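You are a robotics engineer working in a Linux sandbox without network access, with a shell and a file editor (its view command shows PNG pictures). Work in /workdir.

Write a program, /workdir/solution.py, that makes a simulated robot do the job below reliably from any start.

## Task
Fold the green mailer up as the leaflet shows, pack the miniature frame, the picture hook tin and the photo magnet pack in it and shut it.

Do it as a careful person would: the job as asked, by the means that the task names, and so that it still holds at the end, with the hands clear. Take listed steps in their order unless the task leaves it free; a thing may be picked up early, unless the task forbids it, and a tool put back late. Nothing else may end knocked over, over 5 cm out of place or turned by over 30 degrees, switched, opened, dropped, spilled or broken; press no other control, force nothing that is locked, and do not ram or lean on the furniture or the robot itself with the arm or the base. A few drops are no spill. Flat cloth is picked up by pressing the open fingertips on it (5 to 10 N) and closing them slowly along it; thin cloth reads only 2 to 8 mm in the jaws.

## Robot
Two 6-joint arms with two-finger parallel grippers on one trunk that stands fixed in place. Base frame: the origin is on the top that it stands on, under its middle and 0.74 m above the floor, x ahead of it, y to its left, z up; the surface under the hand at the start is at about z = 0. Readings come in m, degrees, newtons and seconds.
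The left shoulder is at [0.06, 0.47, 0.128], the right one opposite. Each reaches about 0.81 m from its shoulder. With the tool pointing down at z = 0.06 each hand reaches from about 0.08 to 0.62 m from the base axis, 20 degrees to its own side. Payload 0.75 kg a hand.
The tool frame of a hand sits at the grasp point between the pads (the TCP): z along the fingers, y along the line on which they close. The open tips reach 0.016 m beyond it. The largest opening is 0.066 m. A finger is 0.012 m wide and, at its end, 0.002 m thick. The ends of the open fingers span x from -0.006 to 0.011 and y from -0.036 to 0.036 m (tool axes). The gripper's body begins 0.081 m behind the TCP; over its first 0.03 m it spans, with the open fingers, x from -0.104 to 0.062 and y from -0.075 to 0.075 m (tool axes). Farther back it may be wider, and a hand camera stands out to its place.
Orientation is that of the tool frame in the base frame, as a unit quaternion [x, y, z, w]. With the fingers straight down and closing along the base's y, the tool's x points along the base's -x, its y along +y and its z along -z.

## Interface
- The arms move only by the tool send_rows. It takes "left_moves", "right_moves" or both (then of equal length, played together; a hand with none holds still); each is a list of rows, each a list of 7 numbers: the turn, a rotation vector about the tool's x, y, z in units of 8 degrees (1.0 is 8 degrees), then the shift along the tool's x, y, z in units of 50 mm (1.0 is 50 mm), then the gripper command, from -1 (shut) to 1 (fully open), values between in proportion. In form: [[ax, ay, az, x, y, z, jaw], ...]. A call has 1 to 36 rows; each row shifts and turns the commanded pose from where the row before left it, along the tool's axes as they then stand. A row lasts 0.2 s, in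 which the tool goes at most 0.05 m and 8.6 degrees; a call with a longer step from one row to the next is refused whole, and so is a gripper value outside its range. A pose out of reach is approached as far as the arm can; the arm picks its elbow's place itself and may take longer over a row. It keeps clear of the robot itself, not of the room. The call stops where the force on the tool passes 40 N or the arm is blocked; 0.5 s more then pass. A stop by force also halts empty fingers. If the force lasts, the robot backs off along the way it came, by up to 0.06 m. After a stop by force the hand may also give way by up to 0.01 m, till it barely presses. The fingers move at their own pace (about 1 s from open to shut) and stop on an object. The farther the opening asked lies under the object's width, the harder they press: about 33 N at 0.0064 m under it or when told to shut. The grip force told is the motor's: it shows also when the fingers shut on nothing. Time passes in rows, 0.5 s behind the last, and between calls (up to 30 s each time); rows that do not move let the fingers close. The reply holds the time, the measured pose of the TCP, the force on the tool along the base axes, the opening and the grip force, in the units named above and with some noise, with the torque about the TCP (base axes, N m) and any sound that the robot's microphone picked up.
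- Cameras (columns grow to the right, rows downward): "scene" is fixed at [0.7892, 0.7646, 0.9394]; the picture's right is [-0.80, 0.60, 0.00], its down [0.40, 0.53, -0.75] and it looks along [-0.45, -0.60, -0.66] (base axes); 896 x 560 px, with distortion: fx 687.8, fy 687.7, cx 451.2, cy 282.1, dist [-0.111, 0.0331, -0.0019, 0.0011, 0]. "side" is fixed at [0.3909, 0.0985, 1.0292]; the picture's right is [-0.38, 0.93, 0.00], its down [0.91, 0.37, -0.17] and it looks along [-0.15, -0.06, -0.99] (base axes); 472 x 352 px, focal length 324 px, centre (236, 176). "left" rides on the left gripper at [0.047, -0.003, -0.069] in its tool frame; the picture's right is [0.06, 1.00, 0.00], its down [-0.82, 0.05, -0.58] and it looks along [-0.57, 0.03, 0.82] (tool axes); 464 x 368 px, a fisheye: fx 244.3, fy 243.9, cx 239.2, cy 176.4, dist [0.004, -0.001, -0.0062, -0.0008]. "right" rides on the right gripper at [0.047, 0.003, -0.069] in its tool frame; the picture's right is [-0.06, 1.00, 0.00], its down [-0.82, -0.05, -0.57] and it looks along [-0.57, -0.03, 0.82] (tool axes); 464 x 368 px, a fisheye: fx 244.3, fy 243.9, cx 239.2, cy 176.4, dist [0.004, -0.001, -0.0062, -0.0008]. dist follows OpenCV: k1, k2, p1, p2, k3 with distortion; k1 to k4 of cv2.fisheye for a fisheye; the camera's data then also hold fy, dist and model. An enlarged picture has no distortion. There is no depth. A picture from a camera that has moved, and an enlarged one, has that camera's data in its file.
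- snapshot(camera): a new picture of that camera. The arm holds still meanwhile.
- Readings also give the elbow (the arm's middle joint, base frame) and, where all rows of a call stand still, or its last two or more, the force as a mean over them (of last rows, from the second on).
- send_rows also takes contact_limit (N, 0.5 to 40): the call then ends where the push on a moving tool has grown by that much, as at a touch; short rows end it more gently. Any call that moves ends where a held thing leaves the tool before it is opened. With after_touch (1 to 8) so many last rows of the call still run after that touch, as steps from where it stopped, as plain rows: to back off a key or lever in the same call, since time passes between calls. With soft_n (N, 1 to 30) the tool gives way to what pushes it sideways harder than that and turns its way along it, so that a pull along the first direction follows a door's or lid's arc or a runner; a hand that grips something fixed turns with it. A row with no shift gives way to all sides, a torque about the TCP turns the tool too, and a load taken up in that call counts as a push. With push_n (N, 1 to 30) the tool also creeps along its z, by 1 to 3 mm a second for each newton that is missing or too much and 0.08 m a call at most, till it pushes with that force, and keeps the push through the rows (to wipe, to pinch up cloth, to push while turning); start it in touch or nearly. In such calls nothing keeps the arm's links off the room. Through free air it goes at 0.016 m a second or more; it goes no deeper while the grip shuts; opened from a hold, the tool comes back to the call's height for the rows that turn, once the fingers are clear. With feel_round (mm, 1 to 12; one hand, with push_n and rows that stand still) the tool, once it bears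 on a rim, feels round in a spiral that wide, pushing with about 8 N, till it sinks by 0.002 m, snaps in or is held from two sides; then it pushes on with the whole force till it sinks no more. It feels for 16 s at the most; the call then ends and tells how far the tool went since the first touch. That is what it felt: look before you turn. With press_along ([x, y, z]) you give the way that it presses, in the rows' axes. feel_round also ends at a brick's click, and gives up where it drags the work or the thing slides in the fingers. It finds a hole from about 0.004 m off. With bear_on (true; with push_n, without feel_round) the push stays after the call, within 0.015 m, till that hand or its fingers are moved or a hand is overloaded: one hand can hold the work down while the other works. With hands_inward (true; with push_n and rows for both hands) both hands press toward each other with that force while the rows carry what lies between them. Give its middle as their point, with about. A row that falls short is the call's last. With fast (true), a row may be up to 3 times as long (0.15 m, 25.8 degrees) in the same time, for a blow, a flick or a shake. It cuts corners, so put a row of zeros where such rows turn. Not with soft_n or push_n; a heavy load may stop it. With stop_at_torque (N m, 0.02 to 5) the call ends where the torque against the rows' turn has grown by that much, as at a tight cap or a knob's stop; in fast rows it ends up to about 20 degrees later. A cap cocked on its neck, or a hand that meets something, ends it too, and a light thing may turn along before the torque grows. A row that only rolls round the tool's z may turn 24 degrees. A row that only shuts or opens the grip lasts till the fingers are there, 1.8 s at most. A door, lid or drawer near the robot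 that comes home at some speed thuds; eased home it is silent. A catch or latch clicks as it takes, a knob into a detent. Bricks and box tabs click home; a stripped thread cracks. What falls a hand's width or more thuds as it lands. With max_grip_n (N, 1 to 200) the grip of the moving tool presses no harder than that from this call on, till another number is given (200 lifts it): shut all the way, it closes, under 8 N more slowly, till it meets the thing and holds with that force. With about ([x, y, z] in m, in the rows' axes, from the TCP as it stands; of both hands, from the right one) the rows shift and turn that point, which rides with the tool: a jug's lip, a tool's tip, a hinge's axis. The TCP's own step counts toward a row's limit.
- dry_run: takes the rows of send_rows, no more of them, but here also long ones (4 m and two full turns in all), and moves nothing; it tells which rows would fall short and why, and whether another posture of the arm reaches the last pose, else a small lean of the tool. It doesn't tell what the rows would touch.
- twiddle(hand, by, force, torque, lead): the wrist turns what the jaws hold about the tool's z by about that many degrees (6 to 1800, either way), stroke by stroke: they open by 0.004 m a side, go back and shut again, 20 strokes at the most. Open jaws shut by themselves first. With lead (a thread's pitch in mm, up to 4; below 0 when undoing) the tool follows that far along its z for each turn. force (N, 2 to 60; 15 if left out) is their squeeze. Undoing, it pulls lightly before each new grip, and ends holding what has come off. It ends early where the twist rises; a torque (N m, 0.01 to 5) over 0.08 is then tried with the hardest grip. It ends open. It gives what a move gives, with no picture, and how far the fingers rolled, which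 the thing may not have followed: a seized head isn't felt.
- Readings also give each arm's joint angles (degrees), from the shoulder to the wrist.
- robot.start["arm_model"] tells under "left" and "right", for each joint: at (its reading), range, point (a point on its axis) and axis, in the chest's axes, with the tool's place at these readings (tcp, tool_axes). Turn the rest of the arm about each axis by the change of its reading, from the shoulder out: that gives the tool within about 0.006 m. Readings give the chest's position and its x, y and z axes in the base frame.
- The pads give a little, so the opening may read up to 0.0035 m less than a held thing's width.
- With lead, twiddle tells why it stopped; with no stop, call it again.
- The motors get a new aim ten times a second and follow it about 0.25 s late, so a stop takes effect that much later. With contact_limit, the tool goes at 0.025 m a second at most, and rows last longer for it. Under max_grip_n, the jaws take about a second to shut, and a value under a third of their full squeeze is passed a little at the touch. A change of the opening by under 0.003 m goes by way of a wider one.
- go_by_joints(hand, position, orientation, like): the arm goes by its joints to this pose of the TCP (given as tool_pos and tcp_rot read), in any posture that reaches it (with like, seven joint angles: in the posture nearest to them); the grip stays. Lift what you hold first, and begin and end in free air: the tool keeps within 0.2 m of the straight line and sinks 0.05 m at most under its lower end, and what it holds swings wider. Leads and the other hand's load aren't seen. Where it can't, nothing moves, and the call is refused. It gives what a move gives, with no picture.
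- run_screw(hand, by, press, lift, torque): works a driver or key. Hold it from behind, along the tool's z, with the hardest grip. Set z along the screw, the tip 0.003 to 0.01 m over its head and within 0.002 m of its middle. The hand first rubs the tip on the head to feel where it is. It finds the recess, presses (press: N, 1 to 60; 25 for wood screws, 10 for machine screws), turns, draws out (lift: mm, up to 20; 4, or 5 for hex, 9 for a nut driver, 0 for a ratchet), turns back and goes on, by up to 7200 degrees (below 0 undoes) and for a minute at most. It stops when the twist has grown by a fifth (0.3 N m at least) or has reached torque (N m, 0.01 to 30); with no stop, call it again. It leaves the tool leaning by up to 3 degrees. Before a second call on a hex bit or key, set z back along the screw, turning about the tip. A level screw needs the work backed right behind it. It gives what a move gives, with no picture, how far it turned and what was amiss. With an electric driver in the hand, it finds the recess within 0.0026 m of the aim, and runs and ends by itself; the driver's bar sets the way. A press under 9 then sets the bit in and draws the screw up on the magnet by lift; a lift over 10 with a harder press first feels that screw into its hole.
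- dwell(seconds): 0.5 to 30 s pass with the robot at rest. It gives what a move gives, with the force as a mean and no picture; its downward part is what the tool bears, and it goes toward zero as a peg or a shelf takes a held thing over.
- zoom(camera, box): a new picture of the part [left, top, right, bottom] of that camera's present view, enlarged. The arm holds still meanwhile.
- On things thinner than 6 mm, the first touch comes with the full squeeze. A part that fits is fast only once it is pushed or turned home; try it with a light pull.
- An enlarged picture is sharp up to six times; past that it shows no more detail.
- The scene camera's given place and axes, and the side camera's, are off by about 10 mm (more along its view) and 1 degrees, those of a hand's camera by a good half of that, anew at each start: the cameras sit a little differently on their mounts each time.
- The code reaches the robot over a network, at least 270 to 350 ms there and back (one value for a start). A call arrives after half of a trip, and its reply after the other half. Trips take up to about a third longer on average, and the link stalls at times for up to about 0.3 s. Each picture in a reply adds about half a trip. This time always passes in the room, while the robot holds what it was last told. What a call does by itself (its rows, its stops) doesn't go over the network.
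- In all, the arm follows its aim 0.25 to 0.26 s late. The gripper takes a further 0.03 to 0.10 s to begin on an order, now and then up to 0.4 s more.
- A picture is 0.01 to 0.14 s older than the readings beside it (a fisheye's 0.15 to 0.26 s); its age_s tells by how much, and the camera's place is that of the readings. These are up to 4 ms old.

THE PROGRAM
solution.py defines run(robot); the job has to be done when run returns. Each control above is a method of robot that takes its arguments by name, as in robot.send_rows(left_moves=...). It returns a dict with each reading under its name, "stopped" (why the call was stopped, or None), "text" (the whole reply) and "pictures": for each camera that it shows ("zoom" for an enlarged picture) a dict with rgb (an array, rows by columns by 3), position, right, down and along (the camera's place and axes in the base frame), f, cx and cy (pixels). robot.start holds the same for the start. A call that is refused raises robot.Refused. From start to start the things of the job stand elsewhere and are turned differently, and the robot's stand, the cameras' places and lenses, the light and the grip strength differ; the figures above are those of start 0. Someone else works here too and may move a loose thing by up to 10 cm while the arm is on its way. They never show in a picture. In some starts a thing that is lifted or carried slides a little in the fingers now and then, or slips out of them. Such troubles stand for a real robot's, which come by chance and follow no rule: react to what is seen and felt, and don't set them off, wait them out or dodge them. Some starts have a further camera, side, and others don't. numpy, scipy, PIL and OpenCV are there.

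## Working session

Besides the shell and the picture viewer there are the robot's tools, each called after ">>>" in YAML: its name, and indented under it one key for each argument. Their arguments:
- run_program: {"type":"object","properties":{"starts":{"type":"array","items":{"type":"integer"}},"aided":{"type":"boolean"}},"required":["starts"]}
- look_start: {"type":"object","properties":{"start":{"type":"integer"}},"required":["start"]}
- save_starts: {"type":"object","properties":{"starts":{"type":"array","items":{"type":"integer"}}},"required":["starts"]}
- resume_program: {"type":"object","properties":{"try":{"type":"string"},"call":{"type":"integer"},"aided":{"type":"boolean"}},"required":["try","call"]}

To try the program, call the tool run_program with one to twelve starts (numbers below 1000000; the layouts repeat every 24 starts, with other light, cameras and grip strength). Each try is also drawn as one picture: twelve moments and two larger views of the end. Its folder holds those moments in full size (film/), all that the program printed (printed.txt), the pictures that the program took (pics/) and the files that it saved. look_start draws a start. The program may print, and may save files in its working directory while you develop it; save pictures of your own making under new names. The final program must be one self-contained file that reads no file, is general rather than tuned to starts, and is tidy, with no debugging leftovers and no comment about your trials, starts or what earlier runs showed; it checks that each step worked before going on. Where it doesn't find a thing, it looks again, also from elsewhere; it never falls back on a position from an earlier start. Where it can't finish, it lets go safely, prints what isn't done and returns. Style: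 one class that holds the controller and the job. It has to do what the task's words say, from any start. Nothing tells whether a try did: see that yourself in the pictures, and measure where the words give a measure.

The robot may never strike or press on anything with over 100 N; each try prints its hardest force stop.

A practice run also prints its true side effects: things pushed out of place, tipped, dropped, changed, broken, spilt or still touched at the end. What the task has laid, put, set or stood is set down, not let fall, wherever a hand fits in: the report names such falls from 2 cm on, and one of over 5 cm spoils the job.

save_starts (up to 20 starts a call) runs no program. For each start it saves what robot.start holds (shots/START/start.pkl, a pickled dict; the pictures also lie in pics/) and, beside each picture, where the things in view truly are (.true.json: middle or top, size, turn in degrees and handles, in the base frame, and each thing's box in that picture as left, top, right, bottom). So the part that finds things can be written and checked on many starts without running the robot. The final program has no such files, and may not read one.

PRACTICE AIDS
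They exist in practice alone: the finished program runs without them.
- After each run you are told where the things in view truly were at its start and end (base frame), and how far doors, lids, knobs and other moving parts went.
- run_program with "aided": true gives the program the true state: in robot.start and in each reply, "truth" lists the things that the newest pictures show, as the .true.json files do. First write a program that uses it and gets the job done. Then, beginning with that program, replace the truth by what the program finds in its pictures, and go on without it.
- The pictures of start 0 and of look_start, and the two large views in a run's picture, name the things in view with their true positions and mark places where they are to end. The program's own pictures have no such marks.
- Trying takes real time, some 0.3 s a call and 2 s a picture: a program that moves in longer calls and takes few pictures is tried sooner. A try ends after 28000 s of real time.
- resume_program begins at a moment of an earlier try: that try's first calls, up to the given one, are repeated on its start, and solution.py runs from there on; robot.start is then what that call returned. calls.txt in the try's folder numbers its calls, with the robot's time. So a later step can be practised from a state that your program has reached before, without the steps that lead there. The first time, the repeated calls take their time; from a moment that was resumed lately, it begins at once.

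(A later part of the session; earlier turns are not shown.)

View /tmp/sheet.jpg

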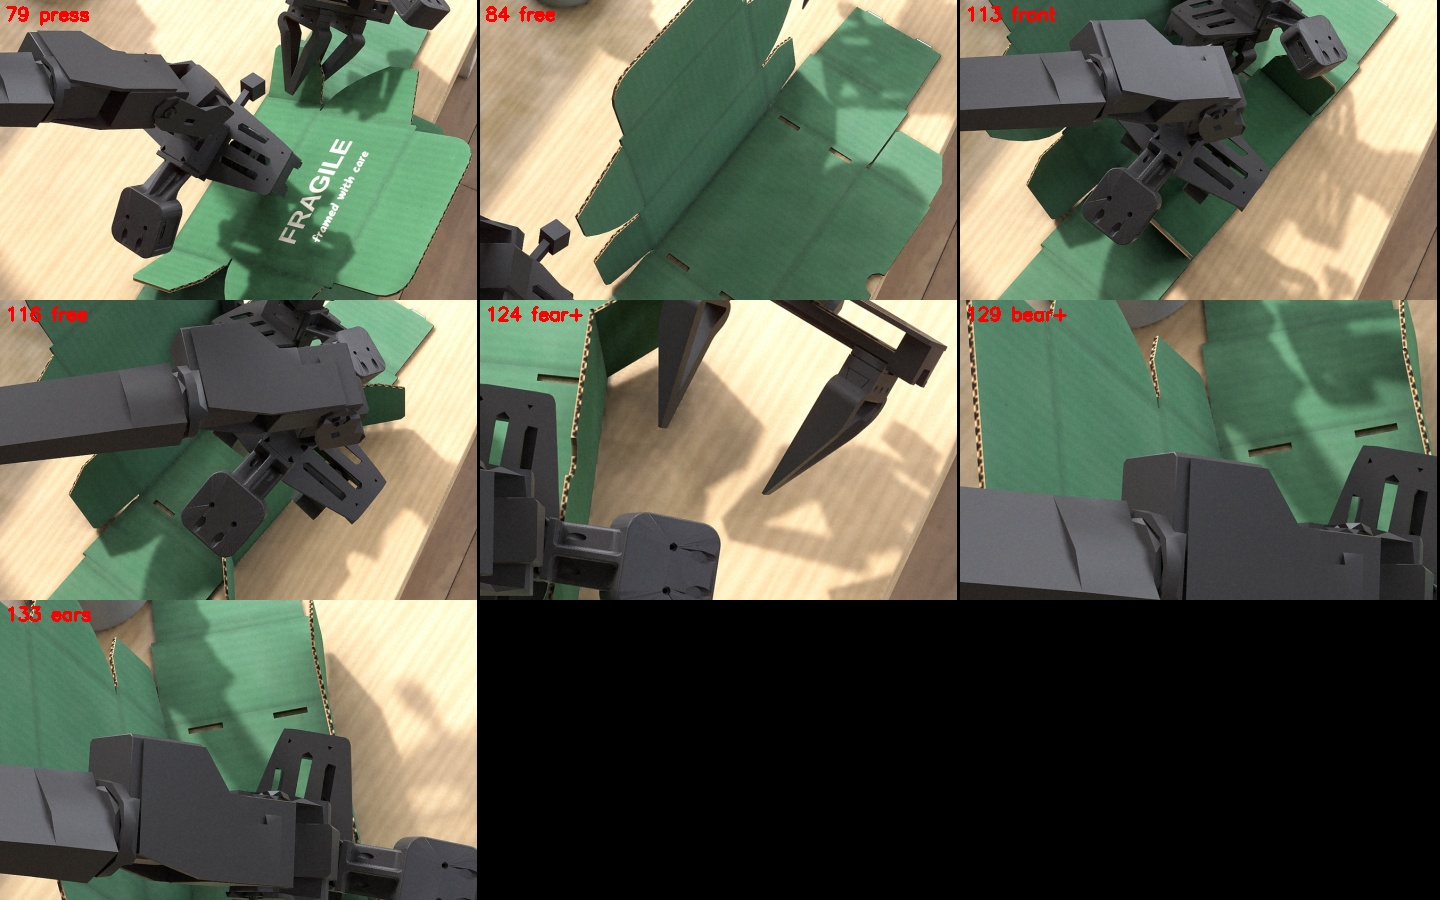

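```bash
cd /workdir; ls; ls dev runs | head -120; wc -l dev/lib.py dev/job.py; cat dev/lib.py
```

```text
dev
pics
runs
shots
solution.py
start0
dev:
chk.py
e1.py
e10.py
e11.py
e12.py
e13.py
e2.py
e3.py
e4.py
e5.py
e6.py
e7.py
e8.py
e9.py
fric.py
fric2.py
job.py
job0.py
job1.py
kin.py
last.sh
lib.py
lib0.py
mk.py
mock.py
plan.py
pnp.pkl
pnp.py
stiff.py
top.py
vis.py

runs:
003_start2
004_start2
005_start2
006_start2
007_start2
008_start2
009_start2
010_start2
011_start16
011_start2
011_start4
012_start2
013_start16
013_start2
013_start4
014_start2
015_start2
016_start2
017_start2
018_start2
019_start2
020_start2
021_start2
022_start2
023_start2
024_start2
025_start2
026_start2
027_start2
028_start2
029_start2
030_start2
031_start2
032_start2
033_start2
034_start2
035_start2
036_start2
037_start2
038_start2
039_start2
040_start2
041_start2
042_start2
043_start2
044_start2
045_start2
046_start2
047_start2
048_start2
049_start2
050_start2
051_start2
052_start2
053_start2
054_start2
055_start2
056_start2
  184 dev/lib.py
  183 dev/job.py
  367 total
import numpy as np, time, pickle, cv2
from scipy.spatial.transform import Rotation as Ro, Slerp
LOG=open('log.txt','w')
def log(*a): print(*a,file=LOG,flush=True)
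def unit(v): v=np.asarray(v,float); return v/np.linalg.norm(v)
def rot(ax,a): return Ro.from_rotvec(unit(ax)*np.radians(a)).as_matrix()
def rz(a): c,s=np.cos(np.radians(a)),np.sin(np.radians(a)); return np.array([[c,-s,0],[s,c,0],[0,0,1]])
def ry(a): c,s=np.cos(np.radians(a)),np.sin(np.radians(a)); return np.array([[c,0,s],[0,1,0],[-s,0,c]])
def rx(a): c,s=np.cos(np.radians(a)),np.sin(np.radians(a)); return np.array([[1,0,0],[0,c,-s],[0,s,c]])
def frame(z,x=None,y=None):
    z=unit(z)
    if x is not None:
        x=unit(np.array(x,float)-z*np.dot(x,z)); y=np.cross(z,x)
    else:
        y=unit(np.array(y,float)-z*np.dot(y,z)); x=np.cross(y,z)
    return np.stack([x,y,z],1)
def lean(tilt,toward):
    t,a=np.radians([tilt,toward]); return np.array([np.sin(t)*np.cos(a),np.sin(t)*np.sin(a),-np.cos(t)])
def arc(hinge,dirv,r,a):
    a=np.radians(a); return np.array(hinge,float)+r*(np.cos(a)*np.array(dirv,float)+np.sin(a)*np.array([0,0,1.]))
def ri(v): return str(np.round(v).astype(int).tolist()).replace(' ','')
HANDS=('left','right'); SIDE={'left':1,'right':-1}
K=np.array([43,265,227,10,37,10.4]); LO=np.array([-175,-104,2,-175,-105,-175]); HI=np.array([175,70,178,175,126,175])
def fk(h,q,full=False):
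    sg=SIDE[h]; S=np.array([0.06,0.47*sg,0.128]); A=rz(-sg*q[0])
    E=S+A@ry(q[1]+11.3)[:,2]*0.3059; F=A@ry(q[1]+q[2]); W=E+F[:,2]*0.3; G=F@rz(-sg*q[3]); R=G@ry(q[4])@rz(-sg*q[5])
    p=W+0.2*R[:,2]
    if full: return p,R,[(S,np.array([0,0,-sg])),(S,A[:,1]),(E,A[:,1]),(W,-sg*F[:,2]),(W,G[:,1]),(W,-sg*R[:,2])]
    return p,R
def ik(h,p,R,near=None):
    sg=SIDE[h]; Wc=p-0.2*R[:,2]-[0.06,0.47*sg,0.128]
    az=np.degrees(np.arctan2(Wc[1],Wc[0])); r=np.hypot(*Wc[:2]); D=np.linalg.norm(Wc); a,b=0.3059,0.3
    if D>a+b: return None
    up=np.arctan2(r,Wc[2])-np.arccos((a*a+D*D-b*b)/(2*a*D)); fo=np.degrees(np.arctan2(r-a*np.sin(up),Wc[2]-a*np.cos(up)))
    M=(rz(az)@ry(fo)).T@R; e=np.degrees([np.arctan2(M[1,2],M[0,2]),np.arccos(np.clip(M[2,2],-1,1)),np.arctan2(M[2,1],-M[2,0])])
    q2=np.degrees(up)-11.3; q=np.array([-sg*az,q2,fo-q2,-sg*e[0],e[1],-sg*e[2]])
    if near is None: return q
    c=[q,q*[1,1,1,1,-1,1]+[0,0,0,180,0,180]]; c=[near+(x-near+180)%360-180 for x in c]
    return min(c,key=lambda x:abs(x-near).sum())
def lag(q,b):
    g=6.3*np.sin(np.radians(q[1]+11.3))+3.8*np.sin(np.radians(q[1]+q[2]))
    return np.array([0.07,0.153*g-0.265,0.08,-0.88,0.11,0.34])-b*np.array([0.12,0.247+0.079*g,0.47,0.29,0.22,0.22])
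class Pose:
    "p: fingertip point in the base frame (m), R: tool axes, jaw: opening in mm, F: force to exert"
    def __init__(s,p,R,jaw,F=(0,0,0)): s.p,s.R,s.jaw,s.F=np.array(p,float),R,jaw,np.array(F,float)
TIP=0.015
class Dev:
    def __init__(s,robot,state=None):
        s.robot=robot; s.r=robot.start; s.n=0; s.truth={}; s.O=np.zeros(3); s.yaw=0.
        s.dq={h:np.zeros(6) for h in HANDS}; s.cmd={}; s.at={}; s.b={}; s.qd={}; s.trim={}; s.shown={}; s.brace=None
        if state: s.__dict__.update(pickle.loads(state))
        else:
            s.cams={k:{a:b for a,b in v.items() if a!='rgb'}|{'shape':v['rgb'].shape} for k,v in robot.start['pictures'].items()}
            for h in HANDS: s.resync(h); s.at[h].jaw=66
        s.take(s.r); s.marks={}; s.pics=[]
    def read(s,h): return np.array(s.r[h+'_tool_pos']),Ro.from_quat(s.r[h+'_tcp_rot']).as_matrix()
    def q(s,h):
        j=np.delete(s.r[h+'_joint angles'],2); q=ik(h,*s.read(h),near=j); return (j if q is None else q)+s.dq[h]
    def here(s,h):
        p,R=fk(h,s.q(h)); return Pose(p+R[:,2]*TIP,R,s.at[h].jaw if h in s.at else 66)
    def resync(s,h):
        s.cmd[h]=s.read(h); s.at[h]=s.here(h); s.qd[h]=s.q(h); s.b[h]=np.zeros(6); s.trim[h]=np.zeros(6)
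    def settle(s,h):
        q=s.q(h); s.cmd[h]=fk(h,q-s.dq[h]-lag(q,s.b[h]))
    def setdq(s,h,dq): s.dq[h]=np.array(dq,float); s.at[h]=s.here(h); s.qd[h]=s.q(h)
    def mark(s,name):
        s.marks[name]=(s.n,pickle.dumps({k:v for k,v in s.__dict__.items() if k not in('robot','r','marks','pics','at')}|{'at_':{h:vars(a) for h,a in s.at.items()}}))
        pickle.dump(s.marks,open('marks.pkl','wb')); log('MARK',name,s.n)
    def take(s,r):
        if hasattr(s,'at_'): s.at={h:Pose(**a) for h,a in s.at_.items()}; del s.at_
        if 'time' in r: s.r=r
        s.seen={t['name']:t for t in r.get('truth',[])}; s.truth.update(s.seen)
    def call(s,name,**k):
        r=getattr(s.robot,name)(**k); s.n+=1; s.take(r)
        if r.get('stopped') and 'as was asked' not in r['stopped']: log('  STOP',r['stopped'][:150])
        for l in r['text'].split('\n'):
            if 'sound' in l or 'click' in l or 'heard' in l or 'short' in l: log('  TEXT',l[:170])
        return r
    def sync(s):
        m=s.truth['green mailer']; s.O=np.array([*m['centre'][:2],0]); s.yaw=m['yaw']-90
        f=[s.truth[n] for n in s.seen if n.startswith('green mailer ') and 'pivot' in s.truth[n] and n.endswith(('outer wall',))]
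        if f:
            d=(np.array(f[0]['pivot'])-s.O)*(1 if 'right' in f[0]['name'] else -1); s.yaw=(s.yaw+np.clip((np.degrees(np.arctan2(d[1],d[0]))-90-s.yaw+180)%360-180,-.5,.5)*0.6)
    def W(s,p): return s.O+rz(s.yaw)@(np.array(p,float)/1000)
    def M(s,p): return rz(-s.yaw)@(np.array(p)-s.O)*1000
    def pose(s,p,R,jaw=0,off=(0,0,0),F=(0,0,0)):
        R=rz(s.yaw)@R; return Pose(s.W(p)-R@np.array(off)/1000,R,jaw,rz(s.yaw)@F)
    def rel(s,h,d,jaw=None,F=None):
        a=s.at[h]; return Pose(a.p+rz(s.yaw)@np.array(d)/1000,a.R,a.jaw if jaw is None else jaw,a.F if F is None else rz(s.yaw)@F)
    def aim(s,h,g):
        q=ik(h,g.p-g.R[:,2]*TIP,g.R,s.qd[h])
        if q is None or (q<LO).any() or (q>HI).any(): raise RuntimeError(f'{h} cannot reach {s.M(g.p).round()} {q}')
        s.b[h]=np.clip(s.b[h]+(q-s.qd[h])/0.08*(not s.raw and not(s.brace and s.brace[0]==h)),-1,1); s.qd[h]=q
        tau=np.array([a@np.cross(g.p-o,g.F) for o,a in fk(h,q,True)[2]])
        return fk(h,q-s.dq[h]-lag(q,s.b[h])+s.trim[h]+np.degrees(tau/K))
    def move(s,left=None,right=None,v=0.18,w=36,hold=0,raw=False,**kw):
        s.raw=raw
        paths={h:(p if isinstance(p,list) else [p]) for h,p in(('left',left),('right',right)) if p}
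        if s.brace and s.brace[0] in paths: s.brace=None
        if s.brace and not kw:
            h,p,R,jaw,n=s.brace; paths[h]=[Pose(p,R,jaw,[*-0.6*g.F[:2],-n]) for g in paths[HANDS[h=='left']]]
        rows={h:[] for h in paths}
        for i in range(max(len(p) for p in paths.values())):
            goal={h:p[min(i,len(p)-1)] for h,p in paths.items()}; A=dict(s.at); turn={h:Ro.from_matrix(A[h].R.T@g.R).as_rotvec() for h,g in goal.items()}
            k=int(np.ceil(max(max(1,np.linalg.norm(g.p-A[h].p)/((v[i] if isinstance(v,list) else v)*0.2),np.degrees(np.linalg.norm(turn[h]))/(w*0.2)) for h,g in goal.items())-1e-6))
            for t in np.arange(1,k+1)/k:
                aims={h:s.aim(h,Pose(A[h].p+t*(g.p-A[h].p),A[h].R@Ro.from_rotvec(t*turn[h]).as_matrix(),g.jaw,A[h].F+t*(g.F-A[h].F))) for h,g in goal.items()}
                st={h:(a[0]-s.cmd[h][0],Ro.from_matrix(s.cmd[h][1].T@a[1]).as_rotvec()) for h,a in aims.items()}
                m=int(max(max(np.linalg.norm(d)/0.0495,np.linalg.norm(r)/0.148) for d,r in st.values()))+1
                for h,(d,r) in st.items():
                    for j in range(m):
                        R=s.cmd[h][1]@Ro.from_rotvec(r*j/m).as_matrix()
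                        rows[h].append([*map(float,np.degrees(r)/8/m),*map(float,R.T@d/0.05/m),float(goal[h].jaw/33-1)])
                    s.cmd[h]=aims[h]
            s.at.update(goal)
        for h in rows: rows[h]+=[[0.]*6+[rows[h][-1][6]]]*hold
        for i in range(0,len(next(iter(rows.values()))),36):
            r=s.call('send_rows',**{h+'_moves':x[i:i+36] for h,x in rows.items()},**kw)
            if r['stopped'] or 'out of reach' in r['text']:
                r['stopped']=r['stopped'] or 'short'
                for h in HANDS: s.resync(h)
                break
        return r
    def angles(s):
        return ' '.join(f"{short(n)}={t['now']:.0f}" for n,t in sorted(s.seen.items()) if abs(t.get('now',0))>=0.95)
    def show(s,tag):
        s.sync()
        o=[f"{h[0].upper()} {ri(s.M(s.here(h).p))} e{ri(s.M(s.here(h).p)-s.M(s.at[h].p))} F{ri(rz(-s.yaw)@s.r[h+'_force'])} w{s.r[h+'_gripper_width']*1000:.0f}" for h in HANDS if s.shown.get(h) is None or np.linalg.norm(s.shown[h]-s.here(h).p)>0.002]
        s.shown={h:s.here(h).p for h in HANDS}
        m=s.truth.get('green mailer')
        log(f"[{s.n}] {tag}:",' | '.join(o),'| box',*((ri(np.array(m['centre'])*1000),round(m['yaw']-90),m['tilt'] or '') if m else ()),'|',s.angles())
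    def proj(s,c,P):
        d=np.asarray(P)-c['position']; return np.array([c['f']*(d@c['right'])/(d@c['along'])+c['cx'],c['f']*(d@c['down'])/(d@c['along'])+c['cy']])
    def look(s,tag,cam='scene',at=(0,0,40),size=220):
        if cam in HANDS: r=s.call('snapshot',camera=cam); p=r['pictures'][cam]
        else:
            c=s.cams[cam]; P=s.W(at); u=s.proj(c,P); h=c['f']*size/1000/np.linalg.norm(P-c['position']); H,Wd=c['shape'][:2]
            box=[max(0,u[0]-h),max(0,u[1]-h*H/Wd),min(Wd,u[0]+h),min(H,u[1]+h*H/Wd)]
            r=s.call('zoom',camera=cam,box=[int(b) for b in box]); p=r['pictures']['zoom']
        im=p['rgb'][...,::-1].copy(); im=cv2.resize(im,(int(im.shape[1]*300/im.shape[0]),300),interpolation=cv2.INTER_AREA)
        t=np.zeros((300,480,3),np.uint8); t[:,:im.shape[1]]=im[:,:480]
        cv2.putText(t,f'{s.n} {tag}',(5,20),0,0.6,(0,0,255),2); s.pics.append(t)
        P=s.pics+[t*0]*(-len(s.pics)%3)
        cv2.imwrite('sheet.jpg',np.vstack([np.hstack(P[i:i+3]) for i in range(0,len(P),3)]))
        return p
CAL={(241,-77):{'left':[.2,-1.6,2,1.8,-3.6,0],'right':[0]*6},(320,-36):{'left':[-.1,.2,-.3,-1.2,1.3,.4],'right':[-1.9,-.5,.5,3.5,1.2,-3.2]},(246,-76):{'left':[.4,-.4,.4,-.8,-.9,2.6],'right':[.9,1,-1.2,-3.6,2.1,-.7]}}
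def known(s):
    s.sync(); key=tuple(int(round(v*1000)) for v in s.O[:2])
    for h in HANDS: s.setdq(h,CAL[key][h])
    return {241:2,320:4,246:16}[key[0]]
def touch(s,h,g,depth=22):
    s.move(**{h:[Pose(g.p-[0,0,depth/1000],g.R,g.jaw)]},v=0.03,contact_limit=7)
    return s.here(h).p-g.p
def bear(s,h,n=8,rows=10,along=(0,0,-1)):
    R=s.cmd[h][1]; s.call('send_rows',**{h+'_moves':[[0.]*6+[s.at[h].jaw/33-1]]*rows},push_n=n,bear_on=True,press_along=(R.T@rz(s.yaw)@np.array(along,float)).tolist())
    s.resync(h)
def _tree():
    T={'base':(None,(0,0),(1,0),[(-56.5,-93.2),(56.5,-93.2),(56.5,93.2),(-56.5,93.2)])}
    sym=lambda h:h+[(x,-y) for x,y in h[::-1]]
    T['front']=('base',(56.5,0),(1,0),sym([(56.5,91.6),(127.5,91.6),(127.5,11),(121,9),(116.5,1)]))
    T['back']=('base',(-56.5,0),(-1,0),sym([(-56.5,91.6),(-127.3,91.6)]))
    T['lid']=('back',(-127.3,0),(-1,0),sym([(-127.3,83),(-236,83)]))
    T['tuck']=('lid',(-236,0),(-1,0),sym([(-236,78),(-280,78),(-287.5,76.5),(-294,72),(-298.5,65.5),(-300,58)]))
    for g,n in((1,'+'),(-1,'-')):
        f=lambda P,w=1:[(w*x,g*y) for x,y in P]; ear=[(59,90),(59,140),(63,143.8),(109,143.8),(123,119),(125,90)]
        T['fear'+n]=('front',(0,90*g),(0,g),f(ear)); T['bear'+n]=('back',(0,90*g),(0,g),f(ear,-1))
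        T['wing'+n]=('lid',(0,82*g),(0,g),f([(-229,82),(-206.3,145.5),(-175,145.5),(-155.6,129),(-143,116),(-136,105.5),(-130.5,92),(-129.5,82)]))
        T['outer'+n]=('base',(0,93.2*g),(0,g),f([(-57.5,93.2),(-57.5,164.3),(57.5,164.3),(57.5,93.2)]))
        T['top'+n]=('outer'+n,(0,164.3*g),(0,g),f([(-56,164.3),(-54,171.2),(54,171.2),(56,164.3)]))
        T['inner'+n]=('top'+n,(0,171.2*g),(0,g),f([(-54,171.2),(-51,242.5),(51,242.5),(54,171.2)]))
    return T
TREE=_tree()
def panels(ang):
    out={}
    for n,(par,h,d,poly) in TREE.items():
        R,t=out[par][:2] if par else (np.eye(3),np.zeros(3)); h=np.array([*h,1.5]); Q=rot(np.cross([*d,0],[0,0,1]),ang.get(n,0))
        R,t=R@Q,t+R@(h-Q@h); out[n]=(R,t,np.c_[poly,np.full(len(poly),1.5)]@R.T+t)
    return out
def short(n):
    w=n.split()[2:]; g={'right':'+','left':'-'}.get(w[0],''); w=' '.join(w[1:] if g else w)
    return {'front wall':'front','back wall':'back','front ear':'fear','back ear':'bear','lid wing':'wing','outer wall':'outer','wall top':'top','inner wall':'inner','lid':'lid','tuck flap':'tuck'}.get(w,w.split()[-1])+g
def tool(tilt,az,roll=0):
    "tool leaning by tilt toward azimuth az (wrist side); roll 0: jaws close in the lean plane, tool x to the left of az"
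    return rz(az)@ry(tilt)@frame((0,0,-1),x=(0,1,0))@rz(roll)
```

```bash
cd /workdir; cat dev/job.py; cat dev/e13.py; cat dev/mk.py; cat dev/last.sh
```

```text
MOCK=None
def sweep(f,table,step=10):
    T=np.array(table,float); out=[f(*T[0])]
    for a,b in zip(T,T[1:]):
        n=max(1,int(np.ceil(abs(b[0]-a[0])/step))); out+=[f(*(a+(b-a)*i/n)) for i in range(1,n+1)]
    return out
def ang(s,n):
    for k,t in s.seen.items():
        if 'now' in t and short(k)==n: return t['now']
def up(s,h,z=150,v=0.18):
    a=s.at[h]; s.move(**{h:Pose([a.p[0],a.p[1],z/1000],a.R,a.jaw)},v=v)
def via(s,h,g):
    "poses to g: the tip goes straight, the wrist turns as its joints would"
    a=s.at[h]; q0=s.qd[h]; q=ik(h,g.p-g.R[:,2]*TIP,g.R)
    if q0[4]<0: q=(q*[1,1,1,1,-1,1]+[0,0,0,180,0,180]+180)%360-180
    n=int(abs(q-q0).max()/25)+1
    return [Pose(a.p+(g.p-a.p)*t,fk(h,q0+(q-q0)*t)[1],g.jaw) for t in np.arange(1,n+1)/n]
def go(s,**goals):
    P={h:via(s,h,g) for h,g in goals.items()}; s.move(**P,v=.22,w=42)
def park(s,h,z=0.2):
    s.move(**{h:Pose([0.30,0.27*SIDE[h],z],frame((0,0,-1),x=(-1,0,0)),66)},v=.24,w=42)
def slide(s,h,path,n=11):
    "drag the pressed finger through world points"
    a=s.at[h]; P=[a.p]+[np.array([*p[:2],a.p[2]]) for p in path]
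    s.move(**{h:[Pose(q,a.R,a.jaw,unit(q-p)*3) for p,q in zip(P,P[1:])]},v=.07,push_n=n,bear_on=True,raw=True,press_along=(s.cmd[h][1].T@[0,0,-1]).tolist()); s.resync(h); s.show('slide')
def wtool(s,*a): return rz(-s.yaw)@tool(*a)
def shift(s,h,goal):
    for i in range(3):
        s.sync(); d=np.array([*goal,0])-s.O
        if np.linalg.norm(d)<0.008: break
        slide(s,h,[s.at[h].p+d])
        if MOCK: MOCK([*goal,s.yaw])
def drag(s,goal,pin=(10,80),mov=(-20,-80)):
    s.sync(); s.move(right=s.pose((*mov,130),wtool(s,10,-100,180),0),left=s.pose((*pin,130),wtool(s,18,100,0),0))
    hold(s,'right',mov,wtool(s,10,-100,180),0,10,30); hold(s,'left',pin,wtool(s,18,100,0),0,5,30)
    for i in range(3):
        s.sync(); da=goal[2]-s.yaw; c=s.at['left'].p
        if abs(da)<2.5: break
        slide(s,'right',[c+rz(a)@(s.at['right'].p-c) for a in np.linspace(0,da,int(abs(da)/12)+2)[1:]])
        if MOCK: MOCK([*(c+rz(da)@(s.O-c))[:2],goal[2]])
    s.move(left=[s.rel('left',(0,0,25)),s.rel('left',(0,60,60))]); s.settle('left'); shift(s,'right',goal[:2])
    s.move(**{h:[s.rel(h,(0,0,30)),s.rel(h,(0,0,130))] for h in HANDS}); s.settle('right'); s.sync(); log('box',s.O.round(3),round(s.yaw))
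def hold(s,h,p,R,jaw=66,n=14,via=130,pre=(0,0,0)):
    g=s.pose((*p,15),R,jaw); s.move(**{h:[s.pose((*p,via),R,jaw),g]}); touch(s,h,g)
    a=s.at[h]; F=np.array([0,0,-n*0.7]); s.move(**{h:[Pose(a.p,a.R,a.jaw,F),Pose(a.p,a.R,a.jaw,F+rz(s.yaw)@pre)]},raw=True); bear(s,h,n,5)
def branch(s,h,g,sign):
    q=ik(h,g.p-g.R[:,2]*TIP,g.R)
    if sign<0: q=(q*[1,1,1,1,-1,1]+[0,0,0,180,0,180]+180)%360-180
    p,R=fk(h,q-s.dq[h]); s.call('go_by_joints',hand=h,position=p.tolist(),orientation=Ro.from_matrix(R).as_quat().tolist(),like=np.insert(q,2,0).tolist()); s.resync(h); log('branch',ri(q),ri(s.q(h)))
def brace(s,h,p,R,jaw=0,n=21,via=50):
    g=s.pose((*p,12),R,jaw); s.move(**{h:[s.pose((*p,via),R,jaw),g]}); touch(s,h,g)
    a=s.at[h]; s.brace=(h,a.p,a.R,jaw,n)
def away(s,h,z=130):
    s.move(**{h:[s.rel(h,(0,0,25),F=(0,0,0)),Pose([*s.at[h].p[:2],z/1000],s.at[h].R,s.at[h].jaw)]}); s.settle(h)
def prise(s,h,H,az,roll,name,L,tries=6,path=None):
    "lift the free edge L from hinge point H to 60 deg; returns table height as read"
    out=rz(az)[:,0]; off=np.array([0,33*np.cos(np.radians(roll)),0]); H=np.array([*H,0.]); D=10 if h=='left' else 6
    P=lambda x,z,t,n=0,d=0: s.pose(H+(L+x)*out+[0,0,z],tool(t,az,roll),66,off,-n*out-[0,0,d])
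    tip=lambda: s.M(s.here(h).p+s.here(h).R@off/1000)-H-L*out
    def push(t,N):
        nonlocal D
        s.sync(); g=P(4.5,9,t); s.move(**{h:[P(6,18,t),g]}); touch(s,h,g); x0,zt=tip()@out,tip()[2]; a=ang(s,name)
        r=s.move(**{h:[P(x0,zt,t,0,4),P(0,zt,t,2,D),P(0,zt,t,N,D),P(0,zt,t,N,D)]},v=.02,raw=True); s.sync(); x,z=tip()@out,tip()[2]-zt
        log(f'   t{t} D{D} a{a} x0 {x0:.1f} z {zt:.1f} x {x:.1f} dz {z:.1f} f{ri(rz(-s.yaw)@s.r[h+"_force"])}')
        if z>1.6: D+=3
        elif r['stopped']: D=max(2,D-2)
        return zt
    s.move(**{h:[P(10,z,10) for z in(110,30)]})
    for i in range(tries):
        zt=push(8,5); s.move(**{h:P(0,zt+16,8)},v=.1,raw=True)
        zt=push(20,4.5)
        s.move(**{h:[P(x-L,zt+z,t,n) for x,z,t,n in path or[(r*np.cos(np.radians(a)),r*np.sin(np.radians(a)),t,n) for a,r,t,n in((13,L,20,4),(28,L-2,23,3),(42,L-7,26,2.5),(60,L-14,27,2))]]},v=.1,raw=True)
        if ang(s,name) is None: s.look('prise',h)
        s.show('prise')
        if ang(s,name)>(15 if path else 40): return zt
        s.move(**{h:P(8,40,10)})
    raise RuntimeError('prise failed')
def scoop(s,h,H,az,roll,name,L):
    out=rz(az)[:,0]; off=np.array([0,33*np.cos(np.radians(roll)),0]); H=np.array([*H,0.])
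    P=lambda x,z,t,n=0,d=0: s.pose(H+(L+x)*out+[0,0,z],tool(t,az,roll),66,off,-n*out-[0,0,d])
    s.move(**{h:[P(14,60,20),P(12,-10,22)]}); s.move(**{h:[P(-3,-10,22,2),P(-4,-10,22,3)]},v=.04,hold=1); s.show('under')
    s.move(**{h:[P(r*np.cos(np.radians(a))-L,r*np.sin(np.radians(a)),t,n) for a,r,t,n in((4,L-5,22,3),(15,L-6,22,3),(28,L-7,23,3),(42,L-10,26,2.5),(60,L-14,27,2))]},v=.08); s.show('scoop')
    return 0
def crease(s,h,name,H,az,L,roll,end,holder,width):
    out=rz(az)[:,0]; sg=np.cos(np.radians(roll)); r=L-15
    s.move(**{h:s.pose(np.array([*H,110])+(L+10)*out,tool(10,az,roll),66,(0,33*sg,0))})
    brace(s,HANDS[h=='left'],*holder); s.show('held')
    zt=prise(s,h,H,az,roll,name,L); H=np.array([*H,1.5])
    f=lambda th,r,t,j,k=0: s.pose(arc(H,out,r,th)+arc((0,0,0),out,-2,th+90)+[0,0,zt],tool(t,az,roll),j,(0,sg*j/2,0),arc((0,0,0),out,k*(0.42*th+7)*width*0.0135/r,th+90))
    T=[(70,r,25,60,1),(90,r,25,50,1),(120,r,25,40,1),(150,r,25,30,1)]; T=[t for t in T if t[0]<end]+[(end,r,25,np.interp(end,[90,150],[50,30]),1)]
    s.move(**{h:sweep(f,T)},v=.14,hold=2); s.show('over')
    b=min(end,170)*0.58-22
    s.move(**{h:sweep(f,[T[-1],(b,r,25,50,0)],20)+[f(b,L+15,25,50)]}); away(s,h,110); s.look('rest '+name,at=H+[0,0,20],size=130); s.show('rest')
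    assert ang(s,name)>40
def carry(s,h,p,R,goal):
    s.sync(); hold(s,h,p,R,0,10,40); shift(s,h,goal); away(s,h,40); s.sync()
def earpose(s,th,e,be=0,f=0,lead=0,jaw=0,v=13,r=48,lift=0):
    R,o,_=panels({'back':th,'bear+':e})['bear+']; G=ry(lead)@R@rz(be)@tool(90,90,180)
    return s.pose(R@[-56.5-r,90+v,1.5]+o-G[:,2]*lift,G,jaw,F=(0,0,-f))
def flap(s,H,az,roll,width,zt=0):
    out=rz(az)[:,0]; sg=np.cos(np.radians(roll)); H=np.array([*H,1.5])
    return lambda th,r,t,j,k=0: s.pose(arc(H,out,r,th)+arc((0,0,0),out,-2,th+90)+[0,0,zt],tool(t,az,roll),j,(0,sg*j/2,0),arc((0,0,0),out,k*(0.42*th+7)*width*0.0135/r,th+90))
def ear0(s):
    for h in HANDS: s.settle(h)
    s.sync(); s.move(left=s.pose((-90,130,130),tool(15,90,0),66),right=s.pose((-85,-20,110),tool(24,-20,-90),0))
    brace(s,'right',(-95,-20),tool(24,-20,-90),n=18); s.show('held')
    zt=prise(s,'left',(-97,90),90,0,'bear+',53.8); f=flap(s,(-97,90),90,0,66,zt)
    s.move(left=sweep(f,[(60,40,27,66,1),(88,40,25,60,1),(35,40,25,60,0)],15)+[f(35,70,25,60)]); away(s,'left',110); away(s,'right',110); s.mark('eared')
def wallF(th,r,w):
    M=0.0025*(0.42*th+7)+np.interp(th,[130,140,150,165],[0,.25,.75,1.1]); a=np.radians(min(th+22,180))
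    return M/r*1000*np.array([-w*np.sin(a),0,np.cos(a)])
def back(s):
    Rh=tool(12,-90,-90)
    s.sync(); go(s,left=s.pose((-60,300,220),tool(25,65,0),30),right=s.pose((10,-200,110),Rh,0)); branch(s,'left',s.pose((-60,280,200),tool(30,60,180),30),-1)
    brace(s,'right',(10,-200),Rh,n=12); s.sync()
    s.move(left=[earpose(s,0,48,-12,jaw=36,lift=100),earpose(s,0,46,-12,jaw=36,lift=50)]); s.sync()
    s.move(left=[earpose(s,0,48,-12,jaw=30,lift=25),earpose(s,0,52,-12,jaw=16)],v=.08)
    s.move(left=[earpose(s,0,52,-12)],hold=3); s.show('pinch')
    O,yaw=s.O,s.yaw
    def f(th,*a,**k): s.O,s.yaw=O,yaw; return earpose(s,th,*a,r=np.interp(th,[45,128],[48,43]),**k)
    T=[(0,52,-12,0,0),(45,35,8,1.5,14),(88,5,22,2,10),(128,-20,22,4,5),(150,-38,17,3,0)]
    s.move(left=sweep(f,T[:4]),v=.07); s.show('128'); Rp=tool(25,-132,-132); O2,yaw2=s.O,s.yaw
    def p(th,k=1,gap=3,r=62): s.O,s.yaw=O2,yaw2; return s.pose(arc((-56.5,10,1.5),(-1,0,0),r,th)+arc((0,0,0),(-1,0,0),-gap,th+90),Rp,0,F=k*wallF(th,r,-1))
    s.move(right=[s.rel('right',(0,0,30),F=(0,0,0)),s.pose((-10,-230,70),Rh,0),s.pose((-70,-200,80),tool(15,-132,-132),0),s.pose((-55,10,80),Rp,0),p(128,0,15)]); s.settle('right')
    A=sweep(f,T[3:],5); s.move(left=A,right=[p(t) for t in np.linspace(128,152,len(A))],v=.04); s.show('150')
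    c=f(158,-45,17,jaw=18); c.R=A[-1].R
    s.move(left=[c],right=[p(156),p(160),p(164),p(168)],v=.04,hold=2); s.look('press',at=(-30,20,60),size=220); s.show('press')
    s.move(left=[f(150,-38,17,jaw=18)]+[f(150,-38,17)]*4,right=[p(152,.5)],v=.05); s.show('again')
    s.move(left=[f(140,-34,18,2),f(128,-28,22,3),f(128,-28,22,3),f(128,-28,22,3)],right=[p(143,.2),p(128,0,15),s.pose((-60,-60,90),Rp,0),s.pose((-60,-220,110),tool(10,-120,-120),0)],v=.12)
    s.move(left=sweep(f,[(128,-28,22,3),(95,-25,22,0)],15),v=.1); s.move(left=[f(95,-25,22,jaw=30)]*4+[f(95,-25,22,jaw=30,lift=70)],v=.1); s.look('free',at=(-60,20,60),size=220); s.show('free')
    s.move(left=s.pose((-60,290,190),tool(40,70,180),0),right=s.pose((60,-200,130),tool(10,-45,-45),0)); branch(s,'left',s.pose((-20,280,200),tool(25,90,0),0),1); s.mark('back')
def front(s,goal=(0.275,-0.10)):
    Rh=tool(35,82,0)
    s.sync(); s.move(left=s.pose((20,120,130),Rh,0),right=s.pose((80,-120,130),tool(10,0,0),66))
    s.move(left=s.pose((0,50,50),Rh,0)); hold(s,'left',(-5,15),Rh,0,10,25); shift(s,'left',goal); away(s,'left',25); s.sync()
    brace(s,'left',(-42,35),Rh,n=17,via=25); s.move(right=s.pose((135,-45,110),tool(10,0,0),66)); s.show('held')
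    zt=prise(s,'right',(56.5,-45),0,0,'front',71)
    def f(th,r,t,j,k): g=flap(s,(56.5,-45),0,0,183,zt)(th,r,t,j); g.F=rz(s.yaw)@wallF(th,r,1)*k; return g
    T=[(70,56,25,60,1),(90,56,25,50,1),(120,58,25,40,1),(135,58,25,36,1),(150,60,22,34,1),(167,60,18,34,1)]
    s.move(right=sweep(f,T[:3]),v=.1); s.show('120')
    for i in(3,4,5):
        r=s.move(right=sweep(f,T[i-1:i+1]),v=.04,hold=1); s.show(f'{T[i]}')
        if r['stopped']: break
    s.call('dwell',seconds=20); s.look('front',at=(0,0,40),size=220); s.show('dwelt')
    s.move(right=sweep(f,[T[-1],(140,56,25,36,.2),(85,55,24,50,0),(70,55,24,50,0),(70,90,15,50,0)],15)); away(s,'right',110); s.look('free',at=(0,0,60),size=220); s.show('free'); s.mark('front')
def ear(s,g,w):
    "g: side, w: +1 front, -1 back"
    h=HANDS[g<0]; name='fb'[w<0]+'ear'+'+-'[g<0]; s.sync(); lam=np.tan(np.radians(90-(ang(s,'front' if w>0 else 'back') or 75)))
    def P(u,v,z,jaw=66,k=0,l=1):
        "pushing finger at u toward the middle, v outward from the ear's hinge"
        R=tool(55 if w>0 else np.interp(z,[30,44],[66,73]),90*g,90); n=np.array([-w*v,-g*u,0])/np.hypot(u,v)
        return s.pose((w*(56.5-u+l*lam*z),g*(90+v),z),R,jaw,(0,-np.sign(R[0,1])*w*jaw/2,0),k*n)
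    s.move(**{h:[P(30,130,100),P(-46,90,40),P(-46,34,30)]})
    s.move(**{h:[P(-10,34,30),P(10,32,30,66,.3),P(24,24,30,66,.6),P(33,12,32,66,.8),P(37,-2,36,66,1),P(36,-16,41,66,1),P(32,-27,44,66,1)]},v=.08); s.look(name,at=(56*w,90*g,40),size=130); s.show('swept '+name)
    s.move(**{h:[P(20,-27,44,40,0,.6),P(8,-27,44,16,0,.3),P(5,-27,44,4,0,0)]},v=.04,hold=2); s.show('squeezed')
    s.move(**{h:[P(22,-27,44,40,0,0),P(35,-27,44,66,0,.3),P(35,0,44,66,0,.5),P(33,45,44,66),P(33,90,60,66)]},v=.1); s.show('rest')
def leave(s,h):
    g=SIDE[h]; s.move(**{h:[s.rel(h,(0,0,25),F=(0,0,0)),s.pose((0,g*40,90),rz(-s.yaw)@s.at[h].R,0),s.pose((20,g*130,140),rz(-s.yaw)@s.at[h].R,0)]}); s.settle(h)
def ears(s,g):
    h,o=HANDS[g<0],HANDS[g>0]; R=tool(25,-g*65,0 if g<0 else 180); s.sync()
    if s.brace and s.brace[0]==h: leave(s,h)
    if not s.brace:
        go(s,**{o:s.pose((10,-g*60,140),R,0)}); brace(s,o,(5,-g*25),R,n=15,via=60)
    branch(s,h,s.pose((70,200*g,150),tool(55,90*g,90),66),-1)
    ear(s,g,1); ear(s,g,-1); s.move(**{h:s.pose((0,230*g,170),tool(40,90*g,90),66)}); s.look('ears',at=(0,60*g,40),size=160); s.show('ears')
    branch(s,h,s.pose((0,230*g,150),tool(10,90*g,90-90*g),66),1); s.mark('ears'+'+-'[g<0])
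def chain(phi,d,k=.51,top=90):
    "point d along the inner wall when it points phi above the outward level"
    a=min(top,k*phi); b=(a+phi)/2; e=lambda t:np.array([np.cos(np.radians(t)),np.sin(np.radians(t))])
    return np.array([93.2,1.5])+71.1*e(a)+6.9*e(b)+d*e(phi)
def side(s,g):
    h=HANDS[g<0]; roll=90-90*g; sg=g; n='+-'[g<0]
    def Q(y,z,t,jaw,finger,F=(0,0)): return s.pose((0,g*y,z),tool(t,90*g,roll),jaw,(0,finger*sg*jaw/2,0),(0,g*F[0],F[1]))
    zt=prise(s,h,(0,93.2*g),90*g,roll,'outer'+n,149.3,path=[(*(chain(a,d)-[93.2,0]),t,k) for a,d,t,k in((12,71,20,4),(26,69,23,3),(45,63,26,2),(70,56,27,1))])
    s.move(**{h:[Q(*chain(a,50),27,66,1) for a in range(85,135,15)]},v=.1); s.look('raised',at=(0,100*g,60),size=160); s.show('raised')
    s.move(**{h:[Q(*chain(a,50),27,66,1) for a in(100,70)]+[Q(200,130,27,66,1),Q(225,140,27,66,-1)]}); s.look('rest',at=(0,100*g,60),size=160); s.show('rest')
    C=lambda a,d,t: Q(*(chain(a,d,.7,84)+[3*np.sin(np.radians(a)),-3*np.cos(np.radians(a))]),t,66,-1)
    s.move(**{h:[Q(220,80,30,66,-1)]+[C(a,56,30) for a in range(45,140,15)]},v=.1); s.show('135')
    s.move(**{h:[C(150,56,28),C(165,55,25),C(180,54,22)]},v=.05); s.look('over',at=(0,80*g,60),size=160); s.show('180')
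    s.move(**{h:[C(195,54,19),C(210,54,16)]},v=.04); s.show('210')
    s.move(**{h:[Q(97,z,t,j,1) for z,t,j in((28,12,52),(25,10,42),(25,8,32),(25,6,24),(25,4,16))]},v=.03); s.look('down',at=(0,80*g,60),size=160); s.show('down')
    s.move(**{h:[Q(90,22,4,0,0)]},hold=4); s.show('shut')
    s.move(**{h:[Q(90,22,4,30,0)]*3+[Q(90,120,10,30,0),Q(180,150,10,30,0)]}); s.look('side',at=(0,60*g,40),size=160); s.show('side'); s.mark('side'+n)
def run(robot):
    s=Dev(robot,STATE)
    back(s); front(s); ears(s,1); side(s,1)
import sys,pickle,glob,base64
src=open('/workdir/dev/lib.py').read()
st='STATE=None\n'
if len(sys.argv)>2:
    d=glob.glob(f'/workdir/runs/{sys.argv[2]}*')[0]; n,b=pickle.load(open(d+'/marks.pkl','rb'))[sys.argv[3]]
    st=f'import base64\nSTATE=base64.b64decode({base64.b64encode(b)!r})\n'; print(d.split('/')[-1],'call',n)
open('/workdir/solution.py','w').write(src+open('/workdir/dev/job.py').read()+st+open(sys.argv[1]).read())
os=__import__('os'); os.system('python3 /workdir/dev/mock.py')
n=$(ls -d /workdir/runs/*/ | tail -1 | sed 's/.*runs.\([0-9]*\)_.*/\1/'); rm -f /tmp/sheet*.jpg
for d in /workdir/runs/${n}_*/; do s=$(basename $d); echo "== $s"; cat $d/log.txt | grep -v "${1:-^MARK}" | tail -${2:-60}; cp $d/sheet.jpg /tmp/sheet${s#*start}.jpg 2>/dev/null; cp $d/sheet.jpg /tmp/sheet.jpg 2>/dev/null; done
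```

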